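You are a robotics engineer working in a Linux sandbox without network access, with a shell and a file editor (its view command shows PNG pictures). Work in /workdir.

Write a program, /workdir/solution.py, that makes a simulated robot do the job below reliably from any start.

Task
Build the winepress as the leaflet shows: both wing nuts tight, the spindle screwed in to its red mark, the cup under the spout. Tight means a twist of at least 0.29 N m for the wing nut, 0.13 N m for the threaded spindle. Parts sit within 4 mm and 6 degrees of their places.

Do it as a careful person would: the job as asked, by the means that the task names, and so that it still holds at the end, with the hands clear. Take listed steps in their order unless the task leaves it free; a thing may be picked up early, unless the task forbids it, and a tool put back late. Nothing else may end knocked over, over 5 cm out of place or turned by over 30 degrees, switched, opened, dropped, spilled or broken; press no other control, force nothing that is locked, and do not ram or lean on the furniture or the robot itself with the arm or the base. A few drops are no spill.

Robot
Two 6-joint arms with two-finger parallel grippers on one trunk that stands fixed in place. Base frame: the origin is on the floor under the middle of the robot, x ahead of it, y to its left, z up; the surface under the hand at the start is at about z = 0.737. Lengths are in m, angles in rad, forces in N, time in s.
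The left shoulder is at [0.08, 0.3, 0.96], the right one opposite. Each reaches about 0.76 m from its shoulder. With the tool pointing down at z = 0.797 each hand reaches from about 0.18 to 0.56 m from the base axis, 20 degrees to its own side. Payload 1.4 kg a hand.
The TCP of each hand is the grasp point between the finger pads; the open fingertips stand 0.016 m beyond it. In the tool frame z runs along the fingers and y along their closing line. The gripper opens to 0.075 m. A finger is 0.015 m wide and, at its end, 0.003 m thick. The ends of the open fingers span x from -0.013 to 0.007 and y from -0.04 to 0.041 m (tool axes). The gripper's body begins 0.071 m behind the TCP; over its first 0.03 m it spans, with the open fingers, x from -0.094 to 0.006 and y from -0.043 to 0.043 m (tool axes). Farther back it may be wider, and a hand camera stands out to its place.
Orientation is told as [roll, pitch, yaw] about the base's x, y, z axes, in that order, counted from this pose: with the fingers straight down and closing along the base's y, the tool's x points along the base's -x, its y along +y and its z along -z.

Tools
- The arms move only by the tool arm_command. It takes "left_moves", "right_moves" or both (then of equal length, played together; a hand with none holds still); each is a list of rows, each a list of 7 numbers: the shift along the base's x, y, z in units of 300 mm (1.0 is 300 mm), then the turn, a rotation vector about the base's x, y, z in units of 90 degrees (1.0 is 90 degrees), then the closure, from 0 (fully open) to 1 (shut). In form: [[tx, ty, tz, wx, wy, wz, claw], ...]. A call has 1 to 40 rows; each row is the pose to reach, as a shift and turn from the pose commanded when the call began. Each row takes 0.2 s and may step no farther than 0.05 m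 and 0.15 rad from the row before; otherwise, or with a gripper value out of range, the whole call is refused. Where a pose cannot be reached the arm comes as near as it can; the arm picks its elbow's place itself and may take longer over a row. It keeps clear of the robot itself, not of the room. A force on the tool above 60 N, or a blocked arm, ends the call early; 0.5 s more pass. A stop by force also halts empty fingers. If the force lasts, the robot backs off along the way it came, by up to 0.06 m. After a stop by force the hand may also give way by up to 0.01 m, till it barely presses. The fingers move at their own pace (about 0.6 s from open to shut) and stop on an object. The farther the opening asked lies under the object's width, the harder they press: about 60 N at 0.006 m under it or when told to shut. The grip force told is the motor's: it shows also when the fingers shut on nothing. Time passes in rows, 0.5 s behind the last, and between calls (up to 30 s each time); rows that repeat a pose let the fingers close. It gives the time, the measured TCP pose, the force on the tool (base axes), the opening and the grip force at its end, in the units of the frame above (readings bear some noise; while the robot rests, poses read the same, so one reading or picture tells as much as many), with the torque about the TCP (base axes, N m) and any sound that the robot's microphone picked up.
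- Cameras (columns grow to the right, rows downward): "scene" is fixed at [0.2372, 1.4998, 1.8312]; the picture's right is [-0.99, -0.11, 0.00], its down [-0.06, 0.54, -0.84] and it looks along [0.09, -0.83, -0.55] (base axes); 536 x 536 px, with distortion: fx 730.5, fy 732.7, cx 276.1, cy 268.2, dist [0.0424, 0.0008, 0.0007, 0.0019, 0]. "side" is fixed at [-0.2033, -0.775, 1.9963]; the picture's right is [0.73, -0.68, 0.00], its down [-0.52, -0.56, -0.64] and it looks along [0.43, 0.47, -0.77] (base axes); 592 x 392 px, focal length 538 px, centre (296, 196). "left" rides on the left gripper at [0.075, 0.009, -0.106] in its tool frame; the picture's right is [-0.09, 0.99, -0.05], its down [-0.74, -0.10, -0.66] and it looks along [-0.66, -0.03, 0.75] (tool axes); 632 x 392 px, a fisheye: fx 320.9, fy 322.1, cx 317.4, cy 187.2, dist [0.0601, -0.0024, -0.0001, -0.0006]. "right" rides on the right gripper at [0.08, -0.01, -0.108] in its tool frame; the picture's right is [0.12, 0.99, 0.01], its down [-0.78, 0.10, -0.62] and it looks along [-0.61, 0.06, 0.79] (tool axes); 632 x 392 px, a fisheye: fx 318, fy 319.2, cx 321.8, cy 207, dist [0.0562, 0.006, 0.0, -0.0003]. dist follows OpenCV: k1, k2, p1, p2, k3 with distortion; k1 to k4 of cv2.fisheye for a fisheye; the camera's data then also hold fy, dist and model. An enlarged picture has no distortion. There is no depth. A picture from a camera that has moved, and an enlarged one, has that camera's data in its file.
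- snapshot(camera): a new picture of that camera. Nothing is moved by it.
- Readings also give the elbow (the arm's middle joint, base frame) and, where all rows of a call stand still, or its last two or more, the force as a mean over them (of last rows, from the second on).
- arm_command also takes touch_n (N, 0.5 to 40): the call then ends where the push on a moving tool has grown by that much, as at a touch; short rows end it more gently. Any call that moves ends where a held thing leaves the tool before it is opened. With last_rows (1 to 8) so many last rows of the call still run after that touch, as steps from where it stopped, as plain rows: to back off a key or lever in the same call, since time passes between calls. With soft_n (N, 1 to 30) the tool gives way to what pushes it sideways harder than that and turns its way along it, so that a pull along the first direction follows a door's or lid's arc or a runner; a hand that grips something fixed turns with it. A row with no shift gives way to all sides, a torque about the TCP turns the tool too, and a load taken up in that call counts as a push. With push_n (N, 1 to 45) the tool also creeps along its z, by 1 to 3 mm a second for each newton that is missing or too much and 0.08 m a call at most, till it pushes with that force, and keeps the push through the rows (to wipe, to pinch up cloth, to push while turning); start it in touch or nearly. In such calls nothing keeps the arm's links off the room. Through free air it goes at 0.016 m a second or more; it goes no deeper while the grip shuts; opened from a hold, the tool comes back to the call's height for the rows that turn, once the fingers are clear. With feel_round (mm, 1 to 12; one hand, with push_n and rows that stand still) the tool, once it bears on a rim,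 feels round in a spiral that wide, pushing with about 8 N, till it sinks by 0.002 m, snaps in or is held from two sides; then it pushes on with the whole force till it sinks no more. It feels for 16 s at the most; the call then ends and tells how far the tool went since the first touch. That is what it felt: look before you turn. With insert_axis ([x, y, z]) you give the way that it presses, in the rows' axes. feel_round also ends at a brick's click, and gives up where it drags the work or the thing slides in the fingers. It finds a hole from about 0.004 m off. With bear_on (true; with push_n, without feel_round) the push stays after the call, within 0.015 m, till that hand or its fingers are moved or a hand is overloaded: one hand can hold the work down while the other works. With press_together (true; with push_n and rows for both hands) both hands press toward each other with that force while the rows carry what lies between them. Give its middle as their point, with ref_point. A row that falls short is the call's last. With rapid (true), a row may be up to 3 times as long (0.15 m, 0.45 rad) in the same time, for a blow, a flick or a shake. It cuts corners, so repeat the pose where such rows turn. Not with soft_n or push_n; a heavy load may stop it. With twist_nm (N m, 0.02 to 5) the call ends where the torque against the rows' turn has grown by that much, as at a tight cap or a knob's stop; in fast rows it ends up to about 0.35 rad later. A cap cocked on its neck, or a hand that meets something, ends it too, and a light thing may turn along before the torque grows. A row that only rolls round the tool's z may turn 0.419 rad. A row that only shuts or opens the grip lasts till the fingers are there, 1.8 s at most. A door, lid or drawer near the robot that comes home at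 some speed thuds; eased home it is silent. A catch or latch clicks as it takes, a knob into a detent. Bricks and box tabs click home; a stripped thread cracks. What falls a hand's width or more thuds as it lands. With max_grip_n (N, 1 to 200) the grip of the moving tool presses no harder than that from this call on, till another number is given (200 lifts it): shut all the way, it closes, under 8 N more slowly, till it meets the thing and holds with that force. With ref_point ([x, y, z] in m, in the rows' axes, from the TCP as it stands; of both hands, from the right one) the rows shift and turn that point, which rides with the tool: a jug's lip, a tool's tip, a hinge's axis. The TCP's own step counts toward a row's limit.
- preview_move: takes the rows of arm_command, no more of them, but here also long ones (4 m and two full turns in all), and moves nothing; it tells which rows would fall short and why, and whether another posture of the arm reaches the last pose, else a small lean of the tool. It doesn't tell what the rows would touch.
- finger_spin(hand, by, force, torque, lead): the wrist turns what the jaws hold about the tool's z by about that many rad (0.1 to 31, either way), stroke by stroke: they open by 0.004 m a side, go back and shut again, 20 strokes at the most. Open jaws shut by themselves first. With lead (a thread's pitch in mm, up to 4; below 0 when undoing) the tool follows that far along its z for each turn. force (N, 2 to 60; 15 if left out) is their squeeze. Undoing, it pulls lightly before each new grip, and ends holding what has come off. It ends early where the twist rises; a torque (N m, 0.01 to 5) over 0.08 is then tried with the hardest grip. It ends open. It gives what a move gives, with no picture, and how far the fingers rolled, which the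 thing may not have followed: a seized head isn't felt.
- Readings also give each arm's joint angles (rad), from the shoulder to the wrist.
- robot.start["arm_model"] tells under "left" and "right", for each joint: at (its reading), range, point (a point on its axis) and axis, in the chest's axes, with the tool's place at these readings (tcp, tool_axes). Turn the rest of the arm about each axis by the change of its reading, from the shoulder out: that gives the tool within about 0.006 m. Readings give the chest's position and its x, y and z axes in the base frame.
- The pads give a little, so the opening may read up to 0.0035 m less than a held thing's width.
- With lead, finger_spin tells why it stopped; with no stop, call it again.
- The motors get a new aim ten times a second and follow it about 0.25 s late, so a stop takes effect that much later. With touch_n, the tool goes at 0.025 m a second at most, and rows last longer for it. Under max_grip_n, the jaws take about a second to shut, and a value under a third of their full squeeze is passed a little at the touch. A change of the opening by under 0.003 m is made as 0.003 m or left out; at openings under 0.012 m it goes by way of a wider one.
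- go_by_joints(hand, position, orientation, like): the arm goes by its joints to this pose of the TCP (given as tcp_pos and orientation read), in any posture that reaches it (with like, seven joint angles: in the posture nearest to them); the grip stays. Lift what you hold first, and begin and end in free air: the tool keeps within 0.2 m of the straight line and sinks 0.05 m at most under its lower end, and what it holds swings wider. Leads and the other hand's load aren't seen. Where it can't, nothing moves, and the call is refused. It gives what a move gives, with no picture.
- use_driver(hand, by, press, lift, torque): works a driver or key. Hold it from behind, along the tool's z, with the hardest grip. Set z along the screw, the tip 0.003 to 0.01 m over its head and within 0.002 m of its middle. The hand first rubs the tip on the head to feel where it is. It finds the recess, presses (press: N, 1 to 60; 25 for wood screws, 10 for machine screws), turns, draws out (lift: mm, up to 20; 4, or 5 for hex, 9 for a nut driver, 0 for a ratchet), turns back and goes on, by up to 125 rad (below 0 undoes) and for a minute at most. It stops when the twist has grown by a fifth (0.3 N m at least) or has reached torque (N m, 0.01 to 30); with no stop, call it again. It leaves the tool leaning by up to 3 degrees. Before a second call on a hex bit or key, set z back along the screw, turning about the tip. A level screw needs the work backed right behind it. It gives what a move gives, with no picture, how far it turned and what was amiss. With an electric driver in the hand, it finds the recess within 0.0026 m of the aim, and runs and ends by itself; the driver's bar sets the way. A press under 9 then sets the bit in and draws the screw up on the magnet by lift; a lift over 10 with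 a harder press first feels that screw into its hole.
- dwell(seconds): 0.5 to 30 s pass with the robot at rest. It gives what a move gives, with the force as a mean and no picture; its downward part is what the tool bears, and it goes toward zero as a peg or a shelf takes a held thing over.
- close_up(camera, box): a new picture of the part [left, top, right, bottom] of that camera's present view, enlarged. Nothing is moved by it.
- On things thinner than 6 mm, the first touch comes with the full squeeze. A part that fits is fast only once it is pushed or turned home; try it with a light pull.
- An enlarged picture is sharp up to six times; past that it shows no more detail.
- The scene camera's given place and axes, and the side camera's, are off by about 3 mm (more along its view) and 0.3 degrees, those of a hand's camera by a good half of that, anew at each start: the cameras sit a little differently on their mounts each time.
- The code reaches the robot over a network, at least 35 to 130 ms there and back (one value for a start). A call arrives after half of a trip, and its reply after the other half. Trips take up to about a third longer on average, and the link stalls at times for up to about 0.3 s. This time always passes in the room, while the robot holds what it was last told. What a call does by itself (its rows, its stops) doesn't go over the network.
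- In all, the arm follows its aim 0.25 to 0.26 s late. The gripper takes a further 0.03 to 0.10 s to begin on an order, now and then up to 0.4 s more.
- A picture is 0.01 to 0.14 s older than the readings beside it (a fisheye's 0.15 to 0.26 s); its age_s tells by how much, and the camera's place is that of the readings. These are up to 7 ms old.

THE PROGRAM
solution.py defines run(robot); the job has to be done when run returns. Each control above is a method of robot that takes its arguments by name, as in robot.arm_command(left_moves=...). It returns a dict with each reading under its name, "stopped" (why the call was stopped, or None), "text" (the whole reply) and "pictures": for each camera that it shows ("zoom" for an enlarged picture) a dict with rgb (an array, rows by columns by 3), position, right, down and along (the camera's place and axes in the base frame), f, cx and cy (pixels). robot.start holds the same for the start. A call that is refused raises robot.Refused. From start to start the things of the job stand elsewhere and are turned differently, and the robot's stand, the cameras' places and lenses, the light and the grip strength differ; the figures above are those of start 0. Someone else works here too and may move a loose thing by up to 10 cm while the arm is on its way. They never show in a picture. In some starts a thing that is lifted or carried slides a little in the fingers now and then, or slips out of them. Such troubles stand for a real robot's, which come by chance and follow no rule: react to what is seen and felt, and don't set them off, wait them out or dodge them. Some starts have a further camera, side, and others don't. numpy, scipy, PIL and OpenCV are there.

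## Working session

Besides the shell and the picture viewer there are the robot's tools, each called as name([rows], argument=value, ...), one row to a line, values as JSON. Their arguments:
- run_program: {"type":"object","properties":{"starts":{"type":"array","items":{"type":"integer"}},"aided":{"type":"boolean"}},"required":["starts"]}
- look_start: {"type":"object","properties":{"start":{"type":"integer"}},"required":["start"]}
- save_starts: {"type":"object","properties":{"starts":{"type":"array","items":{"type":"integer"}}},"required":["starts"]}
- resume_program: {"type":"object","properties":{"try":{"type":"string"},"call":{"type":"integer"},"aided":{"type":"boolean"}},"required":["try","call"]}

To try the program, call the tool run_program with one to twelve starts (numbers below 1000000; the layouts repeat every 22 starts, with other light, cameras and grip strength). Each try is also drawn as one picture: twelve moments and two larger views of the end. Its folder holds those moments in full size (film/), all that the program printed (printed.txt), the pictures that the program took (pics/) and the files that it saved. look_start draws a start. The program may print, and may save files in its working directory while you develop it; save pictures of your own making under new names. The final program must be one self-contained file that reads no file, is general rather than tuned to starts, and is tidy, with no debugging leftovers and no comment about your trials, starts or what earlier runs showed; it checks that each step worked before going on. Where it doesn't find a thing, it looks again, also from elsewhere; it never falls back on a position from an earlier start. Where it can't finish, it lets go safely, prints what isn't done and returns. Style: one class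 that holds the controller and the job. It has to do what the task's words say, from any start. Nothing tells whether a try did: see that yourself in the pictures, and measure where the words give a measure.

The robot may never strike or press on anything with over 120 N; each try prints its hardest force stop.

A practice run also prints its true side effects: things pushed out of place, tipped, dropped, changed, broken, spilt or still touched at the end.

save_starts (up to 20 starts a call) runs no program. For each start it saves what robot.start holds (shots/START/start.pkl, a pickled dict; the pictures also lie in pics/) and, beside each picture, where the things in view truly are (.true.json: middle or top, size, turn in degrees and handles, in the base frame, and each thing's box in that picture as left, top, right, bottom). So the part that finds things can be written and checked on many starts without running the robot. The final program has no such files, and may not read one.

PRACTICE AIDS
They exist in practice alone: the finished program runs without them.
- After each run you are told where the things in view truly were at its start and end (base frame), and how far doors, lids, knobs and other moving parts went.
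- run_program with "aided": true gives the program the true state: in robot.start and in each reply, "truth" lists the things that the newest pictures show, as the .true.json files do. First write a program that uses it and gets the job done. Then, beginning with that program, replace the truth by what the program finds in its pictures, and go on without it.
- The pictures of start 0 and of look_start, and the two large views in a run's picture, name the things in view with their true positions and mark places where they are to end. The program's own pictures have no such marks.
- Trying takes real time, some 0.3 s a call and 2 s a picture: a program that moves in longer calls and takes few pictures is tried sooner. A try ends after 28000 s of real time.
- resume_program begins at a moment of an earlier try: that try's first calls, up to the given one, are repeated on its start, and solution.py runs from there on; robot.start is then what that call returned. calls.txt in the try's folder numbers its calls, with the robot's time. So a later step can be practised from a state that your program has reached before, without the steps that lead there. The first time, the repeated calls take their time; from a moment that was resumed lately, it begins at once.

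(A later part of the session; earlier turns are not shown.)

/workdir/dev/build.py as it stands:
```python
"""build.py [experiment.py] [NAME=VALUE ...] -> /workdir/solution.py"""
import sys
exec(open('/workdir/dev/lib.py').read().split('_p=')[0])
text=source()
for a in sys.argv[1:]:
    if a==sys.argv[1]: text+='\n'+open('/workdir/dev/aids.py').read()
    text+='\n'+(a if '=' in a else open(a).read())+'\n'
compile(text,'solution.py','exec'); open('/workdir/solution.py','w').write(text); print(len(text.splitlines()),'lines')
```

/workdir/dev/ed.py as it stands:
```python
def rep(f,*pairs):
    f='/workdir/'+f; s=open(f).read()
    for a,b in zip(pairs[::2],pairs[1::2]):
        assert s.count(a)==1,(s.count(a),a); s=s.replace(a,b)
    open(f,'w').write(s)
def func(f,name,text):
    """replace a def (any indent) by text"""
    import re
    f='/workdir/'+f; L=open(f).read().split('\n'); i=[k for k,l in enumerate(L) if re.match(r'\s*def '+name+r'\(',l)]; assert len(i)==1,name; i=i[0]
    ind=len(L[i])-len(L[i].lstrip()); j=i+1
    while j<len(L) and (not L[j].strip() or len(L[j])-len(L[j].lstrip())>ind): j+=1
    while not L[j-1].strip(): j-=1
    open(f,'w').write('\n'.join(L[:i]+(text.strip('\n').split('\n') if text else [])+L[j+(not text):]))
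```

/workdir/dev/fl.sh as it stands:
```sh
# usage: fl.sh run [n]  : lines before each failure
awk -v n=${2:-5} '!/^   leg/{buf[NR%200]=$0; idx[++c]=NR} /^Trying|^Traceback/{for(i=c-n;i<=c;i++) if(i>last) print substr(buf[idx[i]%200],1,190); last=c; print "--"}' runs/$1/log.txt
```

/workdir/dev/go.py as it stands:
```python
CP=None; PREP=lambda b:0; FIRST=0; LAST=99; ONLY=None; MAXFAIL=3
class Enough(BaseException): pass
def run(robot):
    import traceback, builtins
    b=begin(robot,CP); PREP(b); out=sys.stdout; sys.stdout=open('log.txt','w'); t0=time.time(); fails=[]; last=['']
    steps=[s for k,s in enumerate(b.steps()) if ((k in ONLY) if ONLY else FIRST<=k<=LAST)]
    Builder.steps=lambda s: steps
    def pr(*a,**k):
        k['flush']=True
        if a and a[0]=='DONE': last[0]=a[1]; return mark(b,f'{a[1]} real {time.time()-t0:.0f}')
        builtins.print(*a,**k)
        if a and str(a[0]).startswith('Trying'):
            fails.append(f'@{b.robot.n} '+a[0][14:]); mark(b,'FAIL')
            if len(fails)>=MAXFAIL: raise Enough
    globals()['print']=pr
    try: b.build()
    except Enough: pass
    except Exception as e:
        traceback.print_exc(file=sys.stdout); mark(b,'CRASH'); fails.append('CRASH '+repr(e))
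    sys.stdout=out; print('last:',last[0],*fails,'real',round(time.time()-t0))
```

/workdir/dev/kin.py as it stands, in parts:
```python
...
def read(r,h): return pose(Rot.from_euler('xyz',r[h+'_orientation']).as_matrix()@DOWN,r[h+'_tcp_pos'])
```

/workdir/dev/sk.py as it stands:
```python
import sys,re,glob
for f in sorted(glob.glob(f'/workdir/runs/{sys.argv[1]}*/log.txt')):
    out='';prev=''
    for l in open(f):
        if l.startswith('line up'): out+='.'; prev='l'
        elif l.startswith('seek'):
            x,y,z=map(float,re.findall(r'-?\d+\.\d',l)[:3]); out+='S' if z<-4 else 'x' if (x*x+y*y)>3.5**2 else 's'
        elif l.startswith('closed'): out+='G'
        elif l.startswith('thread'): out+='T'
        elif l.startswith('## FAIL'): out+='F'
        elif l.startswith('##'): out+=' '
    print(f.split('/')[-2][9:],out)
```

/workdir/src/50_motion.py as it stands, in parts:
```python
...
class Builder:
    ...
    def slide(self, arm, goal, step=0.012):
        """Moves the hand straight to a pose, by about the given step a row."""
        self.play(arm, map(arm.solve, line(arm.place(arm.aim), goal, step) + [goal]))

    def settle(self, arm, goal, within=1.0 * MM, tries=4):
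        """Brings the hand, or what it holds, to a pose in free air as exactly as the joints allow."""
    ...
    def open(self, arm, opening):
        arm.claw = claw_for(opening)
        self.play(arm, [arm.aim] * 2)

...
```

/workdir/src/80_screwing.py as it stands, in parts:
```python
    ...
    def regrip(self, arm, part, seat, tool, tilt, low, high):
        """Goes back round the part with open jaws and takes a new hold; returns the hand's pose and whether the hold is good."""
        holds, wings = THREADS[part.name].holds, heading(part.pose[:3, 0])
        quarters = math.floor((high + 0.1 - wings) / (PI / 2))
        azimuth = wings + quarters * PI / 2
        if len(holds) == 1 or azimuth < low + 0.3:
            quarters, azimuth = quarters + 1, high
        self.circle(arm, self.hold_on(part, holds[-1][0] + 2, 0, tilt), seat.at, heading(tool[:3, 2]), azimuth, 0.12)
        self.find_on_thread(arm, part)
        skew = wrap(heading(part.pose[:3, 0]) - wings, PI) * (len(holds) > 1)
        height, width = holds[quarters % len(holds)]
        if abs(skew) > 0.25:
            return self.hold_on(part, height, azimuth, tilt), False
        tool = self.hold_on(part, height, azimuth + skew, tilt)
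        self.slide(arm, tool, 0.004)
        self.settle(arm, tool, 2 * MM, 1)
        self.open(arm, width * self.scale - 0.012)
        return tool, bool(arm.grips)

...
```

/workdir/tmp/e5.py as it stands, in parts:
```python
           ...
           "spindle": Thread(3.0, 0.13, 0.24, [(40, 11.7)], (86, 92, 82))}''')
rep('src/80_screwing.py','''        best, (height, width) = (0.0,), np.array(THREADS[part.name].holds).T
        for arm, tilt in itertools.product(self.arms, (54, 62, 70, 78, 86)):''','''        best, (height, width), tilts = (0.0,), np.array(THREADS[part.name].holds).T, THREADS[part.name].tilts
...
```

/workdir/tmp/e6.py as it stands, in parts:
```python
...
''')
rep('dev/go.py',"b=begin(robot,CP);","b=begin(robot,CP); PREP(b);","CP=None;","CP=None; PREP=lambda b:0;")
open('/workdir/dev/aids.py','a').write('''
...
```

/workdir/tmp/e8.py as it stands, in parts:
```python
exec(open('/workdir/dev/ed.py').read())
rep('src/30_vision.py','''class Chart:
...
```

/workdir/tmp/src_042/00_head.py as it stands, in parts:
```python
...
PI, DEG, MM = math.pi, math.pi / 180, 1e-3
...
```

```bash
cd /workdir && python3 - <<'E'
exec(open('dev/ed.py').read())
rep('src/80_screwing.py','''height, azimuth + skew, tilt)
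        self.slide(arm, tool, 0.004)
        self.settle(arm, tool, 2 * MM, 1)''','''height, min(azimuth + skew, high + 0.1), tilt)
        self.settle(arm, tool, 2 * MM, 2)''')
rep('dev/go.py',"fails.append(f'@{b.robot.n} '+a[0][14:])","fails.append(f'@{b.robot.n}'+a[0].split(':')[1].replace(' the','')[:34])")
E
python3 dev/build.py dev/go.py MAXFAIL=6
```

```text
2410 lines
```

run_program(starts=[23,25,26,33,31])

```text
start 23: the program ran to its end; ended at 1844 s after 1214 calls; force stops 0; side effects: winepress nut0 is still touched; picture: runs/044_start23/film.png
truly, at the start (base frame, m): slotted foot ring middle [0.761, -0.247, 0.752], turned -5.0 degrees; beech stave middle [0.448, 0.393, 0.788], turned 172.0 degrees; beech stave middle [0.441, 0.346, 0.788], turned 172.0 degrees; beech stave middle [0.435, 0.299, 0.788], turned 172.0 degrees; beech stave middle [0.429, 0.253, 0.788], turned 172.0 degrees; beech stave middle [0.422, 0.206, 0.788], turned 172.0 degrees; beech stave middle [0.51, 0.384, 0.788], turned 172.0 degrees; beech stave middle [0.504, 0.338, 0.788], turned -5.0 degrees; beech stave middle [0.497, 0.291, 0.788], turned 172.0 degrees; beech stave middle [0.491, 0.244, 0.788], turned 172.0 degrees; beech stave middle [0.484, 0.197, 0.788], turned -8.0 degrees; grooved top ring middle [0.688, 0.224, 0.751], turned 63.0 degrees; pressing plate middle [0.71, 0.402, 0.774], turned -60.0 degrees; cross beam middle [0.448, -0.161, 0.755], turned 165.0 degrees; juice cup middle [0.381, -0.076, 0.765], turned -20.0 degrees; wing nut middle [0.401, 0.05, 0.75], turned 28.0 degrees
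truly, at the end (base frame, m): slotted foot ring middle [0.594, 0.011, 0.817], turned 84.0 degrees; beech stave middle [0.618, 0.065, 0.851], turned 156.0 degrees; beech stave middle [0.638, -0.028, 0.851], turned 48.0 degrees; beech stave middle [0.535, 0.016, 0.851], turned 84.0 degrees; beech stave middle [0.645, 0.041, 0.851], turned 120.0 degrees; beech stave middle [0.652, 0.005, 0.851], turned 85.0 degrees; beech stave middle [0.55, 0.05, 0.851], turned 49.0 degrees; beech stave middle [0.582, 0.068, 0.851], turned 12.0 degrees; beech stave middle [0.607, -0.046, 0.851], turned -168.0 degrees; beech stave middle [0.571, -0.043, 0.851], turned 156.0 degrees; beech stave middle [0.544, -0.019, 0.851], turned -60.0 degrees; grooved top ring middle [0.594, 0.01, 0.888], turned 48.0 degrees; pressing plate middle [0.594, 0.008, 0.839], turned -75.0 degrees; cross beam middle [0.595, 0.013, 0.951], turned 85.0 degrees; juice cup middle [0.381, -0.076, 0.765], turned -20.0 degrees; wing nut middle [0.276, -0.377, 0.986], turned -15.0 degrees
last: tighten the left wing nut @105 fingers do not get around stave. @323 fingers do not get around stave. @1136 wing nut is not seen from nearby. @1162 no wing nut is found. @1188 no wing nut is found. @1214 no wing nut is found. real 2839

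start 25: the program ran to its end; ended at 2675 s after 1917 calls; force stops 0; side effects: none; picture: runs/044_start25/film.png
truly, at the start (base frame, m): slotted foot ring middle [0.616, 0.14, 0.752], turned 35.0 degrees; beech stave middle [0.42, 0.254, 0.787], turned 175.0 degrees; beech stave middle [0.417, 0.209, 0.787], turned 175.0 degrees; beech stave middle [0.413, 0.163, 0.787], turned 175.0 degrees; beech stave middle [0.409, 0.117, 0.787], turned 175.0 degrees; beech stave middle [0.406, 0.072, 0.787], turned 175.0 degrees; beech stave middle [0.481, 0.249, 0.787], turned 175.0 degrees; beech stave middle [0.477, 0.204, 0.787], turned 175.0 degrees; beech stave middle [0.474, 0.158, 0.787], turned 175.0 degrees; beech stave middle [0.47, 0.113, 0.787], turned 175.0 degrees; beech stave middle [0.466, 0.067, 0.787], turned 175.0 degrees; grooved top ring middle [0.755, -0.305, 0.751], turned 64.0 degrees; pressing plate middle [0.546, 0.353, 0.774], turned 78.0 degrees; cross beam middle [0.508, -0.377, 0.755], turned 94.0 degrees; juice cup middle [0.582, -0.275, 0.765], turned -69.0 degrees; wing nut middle [0.384, -0.554, 0.751], turned -117.0 degrees
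truly, at the end (base frame, m): slotted foot ring middle [0.607, -0.105, 0.815], turned 90.0 degrees; beech stave middle [0.55, -0.105, 0.848], turned 90.0 degrees; beech stave middle [0.562, -0.071, 0.848], turned -126.0 degrees; beech stave middle [0.664, -0.104, 0.848], turned 90.0 degrees; beech stave middle [0.653, -0.138, 0.848], turned 54.0 degrees; beech stave middle [0.625, -0.159, 0.848], turned -162.0 degrees; beech stave middle [0.561, -0.138, 0.848], turned 126.0 degrees; beech stave middle [0.59, -0.051, 0.848], turned -162.0 degrees; beech stave middle [0.654, -0.072, 0.848], turned 126.0 degrees; beech stave middle [0.59, -0.159, 0.848], turned 162.0 degrees; beech stave middle [0.625, -0.051, 0.848], turned 162.0 degrees; grooved top ring middle [0.608, -0.105, 0.884], turned 58.0 degrees; pressing plate middle [0.606, -0.105, 0.837], turned 41.0 degrees; cross beam middle [0.606, -0.105, 0.945], turned 90.0 degrees; juice cup middle [0.484, -0.104, 0.777], turned -121.0 degrees; wing nut middle [0.607, -0.011, 0.959], turned 136.0 degrees
last: take the hands clear @1172 wing nut slipped out of fingers. real 3871

start 26: the program ran to its end; ended at 2595 s after 1874 calls; force stops 0; side effects: none; picture: runs/044_start26/film.png
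truly, at the start (base frame, m): slotted foot ring middle [0.787, -0.199, 0.739], turned -124.0 degrees; beech stave middle [0.385, 0.416, 0.773], turned -163.0 degrees; beech stave middle [0.398, 0.373, 0.773], turned -163.0 degrees; beech stave middle [0.411, 0.33, 0.773], turned -163.0 degrees; beech stave middle [0.424, 0.287, 0.773], turned -163.0 degrees; beech stave middle [0.436, 0.244, 0.773], turned -163.0 degrees; beech stave middle [0.442, 0.433, 0.773], turned -163.0 degrees; beech stave middle [0.455, 0.39, 0.773], turned -163.0 degrees; beech stave middle [0.468, 0.347, 0.773], turned -163.0 degrees; beech stave middle [0.481, 0.304, 0.773], turned -163.0 degrees; beech stave middle [0.493, 0.261, 0.773], turned -163.0 degrees; grooved top ring middle [0.629, 0.23, 0.738], turned 114.0 degrees; pressing plate middle [0.605, 0.385, 0.76], turned 154.0 degrees; cross beam middle [0.577, -0.289, 0.742], turned -75.0 degrees; juice cup middle [0.417, -0.222, 0.751], turned -145.0 degrees; wing nut middle [0.594, -0.489, 0.737], turned -138.0 degrees
truly, at the end (base frame, m): slotted foot ring middle [0.603, -0.007, 0.801], turned -84.0 degrees; beech stave middle [0.547, -0.012, 0.833], turned 96.0 degrees; beech stave middle [0.555, 0.022, 0.833], turned 60.0 degrees; beech stave middle [0.651, -0.034, 0.833], turned -120.0 degrees; beech stave middle [0.625, -0.057, 0.833], turned -156.0 degrees; beech stave middle [0.561, -0.044, 0.833], turned 132.0 degrees; beech stave middle [0.581, 0.045, 0.833], turned -157.0 degrees; beech stave middle [0.591, -0.061, 0.833], turned 168.0 degrees; beech stave middle [0.658, -0.001, 0.833], turned -85.0 degrees; beech stave middle [0.644, 0.031, 0.833], turned 131.0 degrees; beech stave middle [0.615, 0.048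, 0.833], turned 167.0 degrees; grooved top ring middle [0.601, -0.007, 0.868], turned 125.0 degrees; pressing plate middle [0.603, -0.009, 0.821], turned 119.0 degrees; cross beam middle [0.602, -0.006, 0.928], turned -84.0 degrees; juice cup middle [0.482, -0.019, 0.763], turned -129.0 degrees; wing nut middle [0.611, -0.098, 0.941], turned -147.0 degrees
last: take the hands clear real 3912

start 33: the program ran to its end; ended at 980 s after 622 calls; force stops 0; side effects: none; picture: runs/044_start33/film.png
truly, at the start (base frame, m): slotted foot ring middle [0.686, -0.266, 0.756], turned 14.0 degrees; beech stave middle [0.329, 0.3, 0.79], turned -174.0 degrees; beech stave middle [0.334, 0.256, 0.79], turned -174.0 degrees; beech stave middle [0.338, 0.211, 0.79], turned 6.0 degrees; beech stave middle [0.343, 0.167, 0.79], turned -174.0 degrees; beech stave middle [0.348, 0.123, 0.79], turned -174.0 degrees; beech stave middle [0.388, 0.306, 0.79], turned -174.0 degrees; beech stave middle [0.393, 0.262, 0.79], turned -174.0 degrees; beech stave middle [0.397, 0.217, 0.79], turned -174.0 degrees; beech stave middle [0.402, 0.173, 0.79], turned -174.0 degrees; beech stave middle [0.406, 0.129, 0.79], turned -174.0 degrees; grooved top ring middle [0.587, 0.188, 0.755], turned -30.0 degrees; pressing plate middle [0.513, 0.397, 0.776], turned -95.0 degrees; cross beam middle [0.611, -0.477, 0.759], turned -166.0 degrees; juice cup middle [0.317, -0.001, 0.768], turned 72.0 degrees; wing nut middle [0.352, -0.11, 0.754], turned -83.0 degrees
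truly, at the end (base frame, m): slotted foot ring middle [0.539, -0.079, 0.817], turned 94.0 degrees; beech stave middle [0.492, -0.05, 0.849], turned 58.0 degrees; beech stave middle [0.581, -0.043, 0.849], turned 130.0 degrees; beech stave middle [0.497, -0.115, 0.849], turned -50.0 degrees; beech stave middle [0.586, -0.109, 0.849], turned -122.0 degrees; beech stave middle [0.383, 0.129, 0.804], turned 95.0 degrees; beech stave middle [0.518, -0.028, 0.849], turned -158.0 degrees; beech stave middle [0.526, -0.133, 0.849], turned 166.0 degrees; beech stave middle [0.552, -0.026, 0.849], turned 166.0 degrees; beech stave middle [0.56, -0.13, 0.849], turned -158.0 degrees; beech stave middle [0.407, 0.129, 0.79], turned -175.0 degrees; grooved top ring middle [0.587, 0.188, 0.755], turned -30.0 degrees; pressing plate middle [0.513, 0.397, 0.776], turned -95.0 degrees; cross beam middle [0.611, -0.477, 0.759], turned -166.0 degrees; juice cup middle [0.317, -0.001, 0.768], turned 72.0 degrees; wing nut middle [0.352, -0.11, 0.754], turned -83.0 degrees
last: set stave 9 @136 stave is not where it was. @541 stave is not where it was. @567 a pose is out of left arm's reach @593 a pose is out of right arm's reac CRASH TypeError("'int' object is not subscriptable") real 1653

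start 31: the program ran to its end; ended at 2470 s after 1801 calls; force stops 0; side effects: none; picture: runs/044_start31/film.png
truly, at the start (base frame, m): slotted foot ring middle [0.784, -0.178, 0.744], turned -37.0 degrees; beech stave middle [0.338, 0.362, 0.78], turned -165.0 degrees; beech stave middle [0.351, 0.317, 0.78], turned -165.0 degrees; beech stave middle [0.363, 0.272, 0.78], turned -165.0 degrees; beech stave middle [0.376, 0.226, 0.78], turned -165.0 degrees; beech stave middle [0.388, 0.181, 0.78], turned -165.0 degrees; beech stave middle [0.399, 0.379, 0.78], turned -165.0 degrees; beech stave middle [0.411, 0.334, 0.78], turned -165.0 degrees; beech stave middle [0.424, 0.288, 0.78], turned -165.0 degrees; beech stave middle [0.436, 0.243, 0.78], turned -165.0 degrees; beech stave middle [0.449, 0.197, 0.78], turned -165.0 degrees; grooved top ring middle [0.592, 0.224, 0.743], turned -37.0 degrees; pressing plate middle [0.557, 0.5, 0.766], turned -169.0 degrees; cross beam middle [0.497, -0.299, 0.747], turned -91.0 degrees; juice cup middle [0.349, 0.04, 0.756], turned -99.0 degrees; wing nut middle [0.384, -0.103, 0.741], turned 33.0 degrees
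truly, at the end (base frame, m): slotted foot ring middle [0.565, 0.006, 0.809], turned 96.0 degrees; beech stave middle [0.507, 0.001, 0.843], turned 96.0 degrees; beech stave middle [0.514, 0.036, 0.843], turned -120.0 degrees; beech stave middle [0.473, -0.007, 0.814], turned 32.0 degrees; beech stave middle [0.609, 0.045, 0.843], turned 131.0 degrees; beech stave middle [0.623, 0.012, 0.843], turned 96.0 degrees; beech stave middle [0.541, 0.06, 0.843], turned -156.0 degrees; beech stave middle [0.552, -0.051, 0.843], turned 169.0 degrees; beech stave middle [0.615, -0.023, 0.843], turned -120.0 degrees; beech stave middle [0.577, 0.064, 0.843], turned 167.0 degrees; beech stave middle [0.588, -0.047, 0.843], turned -156.0 degrees; grooved top ring middle [0.565, 0.006, 0.88], turned -63.0 degrees; pressing plate middle [0.563, 0.006, 0.831], turned 138.0 degrees; cross beam middle [0.565, 0.007, 0.943], turned -84.0 degrees; juice cup middle [0.438, -0.006, 0.769], turned -140.0 degrees; wing nut middle [0.575, -0.089, 0.956], turned 170.0 degrees
last: take the hands clear @617 top ring does not sit in its plac real 3626
```

```bash
cd /workdir; python3 dev/sk.py 044; bash dev/fl.sh 044_start31 30 | cut -c1-130
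```

```text
23 GG..S..S FG..S G..sssS G..sssS G...sSG..sssS FG..S G...S....sssssS G..S G..sS G.....sssS G..S G...S G....S.....S G..sS GG...ST GFFFF
25 GG..S....S G....S....ssS G....S G..sssssss..sssssS G....S..sssS G..ssS G....sssS G....ssS G...sssssss..ssS G...sssS G..S G..S GG..S..S G..S GG...ST GG....SF GG...S...ST G.......  
26 G..S..S G...sssS G...sssssss.....S G..sssSG...S G...S G..ssssSG...S G....S G..ssssS G..sssssS G...SG..sssS G..sssS G..sS G...sS......sS G....S G...ssST GG.....ST GG...ST G....  
31 GG...S..S G..S G...ssS G.....S G...sssS G..sSG...S...S G..ssssS G..sssS G...S G..S....S GG....sS G...SFG..S G..S....S G..S GG...ssST GG....sST GG...ST G....  
33 GG...S..S G...sS FG...sS G..S G..SG..sS G..ssSG...S...sS G...ssS G...sS G..S G..S FFF 
line up [1.5 0.2 2.9|-0.1 -0.3 0.2]
  look565 l[-0.2 0.5 -1.0|-0.1 -0.1 -0.2] stav[-0.6 0.3 -0.0|0.2 0.3 -0.1] foot[-0.0 -0.1 -0.0|-0.0 0.0 -0.0] 64/45
line up [-0.8 -2.6 -3.4|-0.6 -0.0 0.2]
  look570 l[0.4 -0.1 0.0|0.0 0.1 0.1] stav[0.6 -0.4 0.0|-0.3 -0.4 -0.1] foot[-0.0 0.1 -0.0|-0.0 0.0 -0.0] 65/44
line up [0.1 0.8 0.6|0.3 0.1 0.1]
seek [2.0 1.2 -2.9|0.0 -0.5 0.2] [1.  1.5 5.6]
  look574 l[-0.0 0.2 -0.2|0.0 -0.1 -0.1] stav[-0.7 0.2 -0.1|0.2 0.6 -0.1] 59/42
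seek [-0.3 -0.6 -6.2|0.1 0.3 0.0] [ 3.7 -1.8  0.1]
  look577 l[-0.2 -0.5 -0.0|0.1 -0.0 0.0] stav[-0.1 0.3 0.1|0.1 -0.1 0.2] 62/41 61/42
seat [0.7 0.1 -0.3|-0.2 -0.3 -0.0]
  look582 l[0.8 -0.7 1.4|0.1 0.1 -0.1] stav[-1.0 0.3 -1.0|0.2 0.3 0.2] 59/44
seat [0.6 -0.2 -1.0|-0.2 -0.2 -0.0]
## set stave 10 real 1231: call 582 t=756.4
plan top ring 1.1 left 90 38 0; -;
  look586 l[-0.2 2.2 -1.1|-0.1 -0.2 -0.1] top [0.0 0.4 -0.0|0.1 0.1 -0.0] 73/63
  look588 l[-0.0 -0.7 0.1|0.1 -0.0 0.1] top [-0.1 0.4 -0.1|0.1 0.0 0.1] 69/66
closed 23.5 23.2 [1.5 -0.6 -0.7|0.0 0.1 0.0]
  look592 l[0.0 0.0 0.0|0.0 0.0 0.0] top [0.5 -1.4 -1.0|-0.5 -0.1 0.4] 65/65
in hand [0.4 -0.4 0.5|-0.3 0.2 -0.4]
  look596 l[1.9 -0.5 0.0|-0.1 0.5 0.3] top [-0.1 0.1 0.1|-0.0 0.1 -0.0] foot[-0.7 -0.1 0.0|-0.0 0.0 0.4] 65/57
line up [-2.1 6.0 -8.0|1.2 0.2 0.5]
  look602 l[1.5 -0.2 0.9|0.1 0.3 -0.1] top [-0.1 0.2 -0.0|0.1 -0.1 -0.0] foot[0.1 0.1 -0.0|-0.0 0.0 0.0] 65/56
line up [-1.1 1.6 3.0|0.2 0.2 0.0]
  look608 l[0.2 -0.1 -0.3|-0.0 0.1 0.0] top [-0.0 0.1 0.0|0.1 0.0 -0.0] foot[-0.1 0.0 -0.0|-0.0 0.0 0.1] 64/57
line up [0.8 -0.3 -1.2|-0.2 -0.3 -0.1]
seek [-1.2 1.4 -4.6|0.4 0.2 0.0] [-1.6  1.3 -1.2]
  look612 l[-0.5 0.4 -0.7|-0.1 -0.0 0.0] top [-0.0 -0.0 0.0|-0.0 -0.0 0.0] 67/58
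seat [-2.3 3.5 0.5|1.0 0.6 -0.0]
  look617 l[-0.1 -1.3 0.4|0.2 -0.0 0.1] top [-0.5 -1.5 -0.5|-1.3 -0.7 0.0] 69/60
seat [-3.2 4.0 -0.5|0.1 0.1 -0.0]
Trying to set the top ring: the top ring does not sit in its place.
--
```

```bash
cd /workdir && bash dev/fl.sh 044_start23 7 | cut -c1-150 | head -27; grep -B3 -A0 "^Trying to set stave" runs/044_start23/log.txt | grep leg | head -3;  bash dev/fl.sh 044_start33 3 | cut -c1-330;  grep -A14 Traceback runs/044_start33/log.txt | grep -v "\^\|~" | tail -4
```

```text
  [93 right hand out of reach, approached as far as the arm can: row 1 (row 1: the arm can't take that pose from this posture; short by 0.0 m and 0.05
  look96 r[1.1 0.6 0.6|0.1 0.1 -0.0] foot[-1.4 0.5 -0.4|0.5 0.1 -0.0] 56/59
seat [0.6 -0.7 -0.4|0.2 0.0 -0.0]
## set the foot ring real 290: call 96 t=175.1
plan stave 1.9 right 90 64 0; -;
  look100 r[1.1 -3.0 -1.2|0.6 0.2 -0.2] stav[0.0 -0.0 0.2|0.9 0.3 0.6] rack[-0.1 0.9 -0.2|0.4 0.3 -0.3] 63/57
  look102 r[0.9 -0.4 -0.0|0.1 0.1 -0.1] stav[-0.1 -0.0 0.1|0.2 0.2 0.1] rack[-0.0 -0.6 0.2|-0.4 -0.2 -0.0] 67/62
Trying to set stave 1: the fingers do not get around the stave.
--
seat [0.3 -0.1 -0.4|-0.1 0.1 0.0]
  look314 r[1.0 -1.8 0.4|0.2 0.1 -0.1] stav[-0.6 1.3 -0.1|-0.2 -0.1 -0.0] 67/62
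seat [0.1 0.0 -0.1|-0.4 -0.0 -0.0]
## set stave 4 real 799: call 314 t=502.8
plan stave 3.3 left 0 76 0; -;
  look318 l[-0.2 0.0 0.2|-0.1 -0.0 -0.5] stav[0.1 0.3 -0.4|-0.2 -0.1 0.3] rack[0.9 -0.7 0.0|-0.0 0.0 0.0] 70/60
  look320 l[0.5 -0.1 0.2|0.1 -0.0 -0.1] stav[0.0 0.2 0.0|0.2 0.0 -0.2] rack[0.5 0.3 0.1|-0.0 0.1 -0.1] 76/57
Trying to set stave 5: the fingers do not get around the stave.
--
## tighten the left wing nut real 2358: call 1107 t=1587.4
wing nut 1.48 0 [0.399, 0.049, 0.746]; plan wing nut -; 3.3 right 0 18 0;
  look1116 r[0.3 2.6 -3.6|-0.2 -0.1 -0.4] wing[-0.3 -0.1 -0.4|-0.0 0.1 -0.1] 68/67
  look1118 r[0.2 0.5 -0.6|0.0 -0.0 0.0] wing[-0.3 0.0 -0.0|0.0 -0.4 0.0] 63/65
closed 14.9 43.6 [0.1 -1.1 -5.5|0.1 -0.2 -0.3]
in hand [-2.2 0.5 -4.6|-0.2 -0.8 0.2]
  look1127 r[-0.9 0.1 -0.2|0.0 -0.2 0.1] 65/65
Trying to tighten the right wing nut: the wing nut is not seen from nearby.
--
   leg [-8.84 -2.51 -8.86]
   leg [-0.73 -0.06  1.92]
## set stave 1 real 358: call 132 t=196.0
plan stave 2.4 right 0 32 0; -;
  look136 r[2.9 -0.0 0.9|0.1 0.5 -0.4] stav[-0.0 0.0 0.0|-0.0 -0.0 -0.0] rack[-0.7 -2.4 0.1|-0.0 -0.2 0.2] 0/58 0/58 1/58
Trying to set stave 2: the stave is not where it was.
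--
## set stave 9 real 1267: call 532 t=747.0
stave 0.84 0.36 [0.386, 0.127, 0.794]; plan stave 1.9 left 0 43 0; -;
  look541 l[0.1 0.9 0.6|-0.1 0.2 0.1] stav[0.9 -1.6 -0.8|0.0 2.1 -4.2] 28/47 28/48 24/47
Trying to set stave 10: the stave is not where it was.
--
top ring 1.54 0 [0.586, 0.188, 0.751]; beam 1.48 0 [0.608, -0.477, 0.756]; plate 1.42 0 [0.514, 0.397, 0.773]; block 1.65 0 [0.398, -0.524, 0.762]; stave 0.7 0.72 [0.83, -0.665, 0.757]; wing
## FAIL: call 593 t=879.3
top ring 1.57 0 [0.586, 0.188, 0.752]; beam 1.41 0 [0.609, -0.477, 0.756]; plate 1.43 0 [0.514, 0.397, 0.773]; block 1.64 0 [0.399, -0.524, 0.762]; stave 0.61 0.58 [0.762, 0.54, 0.781]; wing
Traceback (most recent call last):
--
  File "solution.py", line 2108, in install
    move = self.fetch(parts, path)
  File "solution.py", line 1837, in fetch
    parts = [self.look_closer(self.plan(parts, ends).part or parts[0])]
```

```bash
cd /workdir && wc -l src/*.py && ls dev tmp | head -100
```

```text
    22 src/00_head.py
   259 src/10_geometry.py
   129 src/20_parts.py
   373 src/30_vision.py
    85 src/35_search.py
   219 src/40_arm.py
    84 src/45_grips.py
   178 src/50_motion.py
   271 src/60_seeing.py
   224 src/70_handling.py
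   123 src/75_placing.py
   114 src/80_screwing.py
   121 src/90_job.py
  2202 total
dev:
aids.py
arm0.py
base.py
bench0.py
bench1.py
build.py
c1.py
c2.py
dimfit.py
dims.pkl
dims.py
dims2.pkl
e1.py
e2.py
e3.py
ed.py
f1.py
f2.py
fit2.py
fl.sh
go.py
handfit.py
kin.py
lib.py
p1.py
sk.py
t1.py
t2.py
t3.py
t4.py
t5.py
t6.py
t7.py
x1.py
x2.py
x3.py
x4.py
x5.py
x6.py
x7.py
x8.py
x9.py
x_survey.py
xs.py

tmp:
L00.png
L01.png
L02.png
L03.png
L04.png
L05.png
L06.png
L07.png
L08.png
L09.png
L10.png
L11.png
L12.png
L13.png
a.png
a.py
all_0.py
all_1.py
all_2.py
all_3.py
all_4.py
all_5.py
all_6.py
all_7.py
b00.png
b01.png
b02.png
b03.png
b04.png
b05.png
b06.png
b07.png
b08.png
b09.png
b10.png
b11.png
b12.png
b13.png
both.sh
c1.py
c2.py
c3.py
cal.pkl
d0_drop1.png
d0_drop7.png
d13_drop2.png
d13_drop5.png
d13_drop7.png
d2_drop7.png
d7_drop2.png
d7_drop7.png
e.py
e1.py
```

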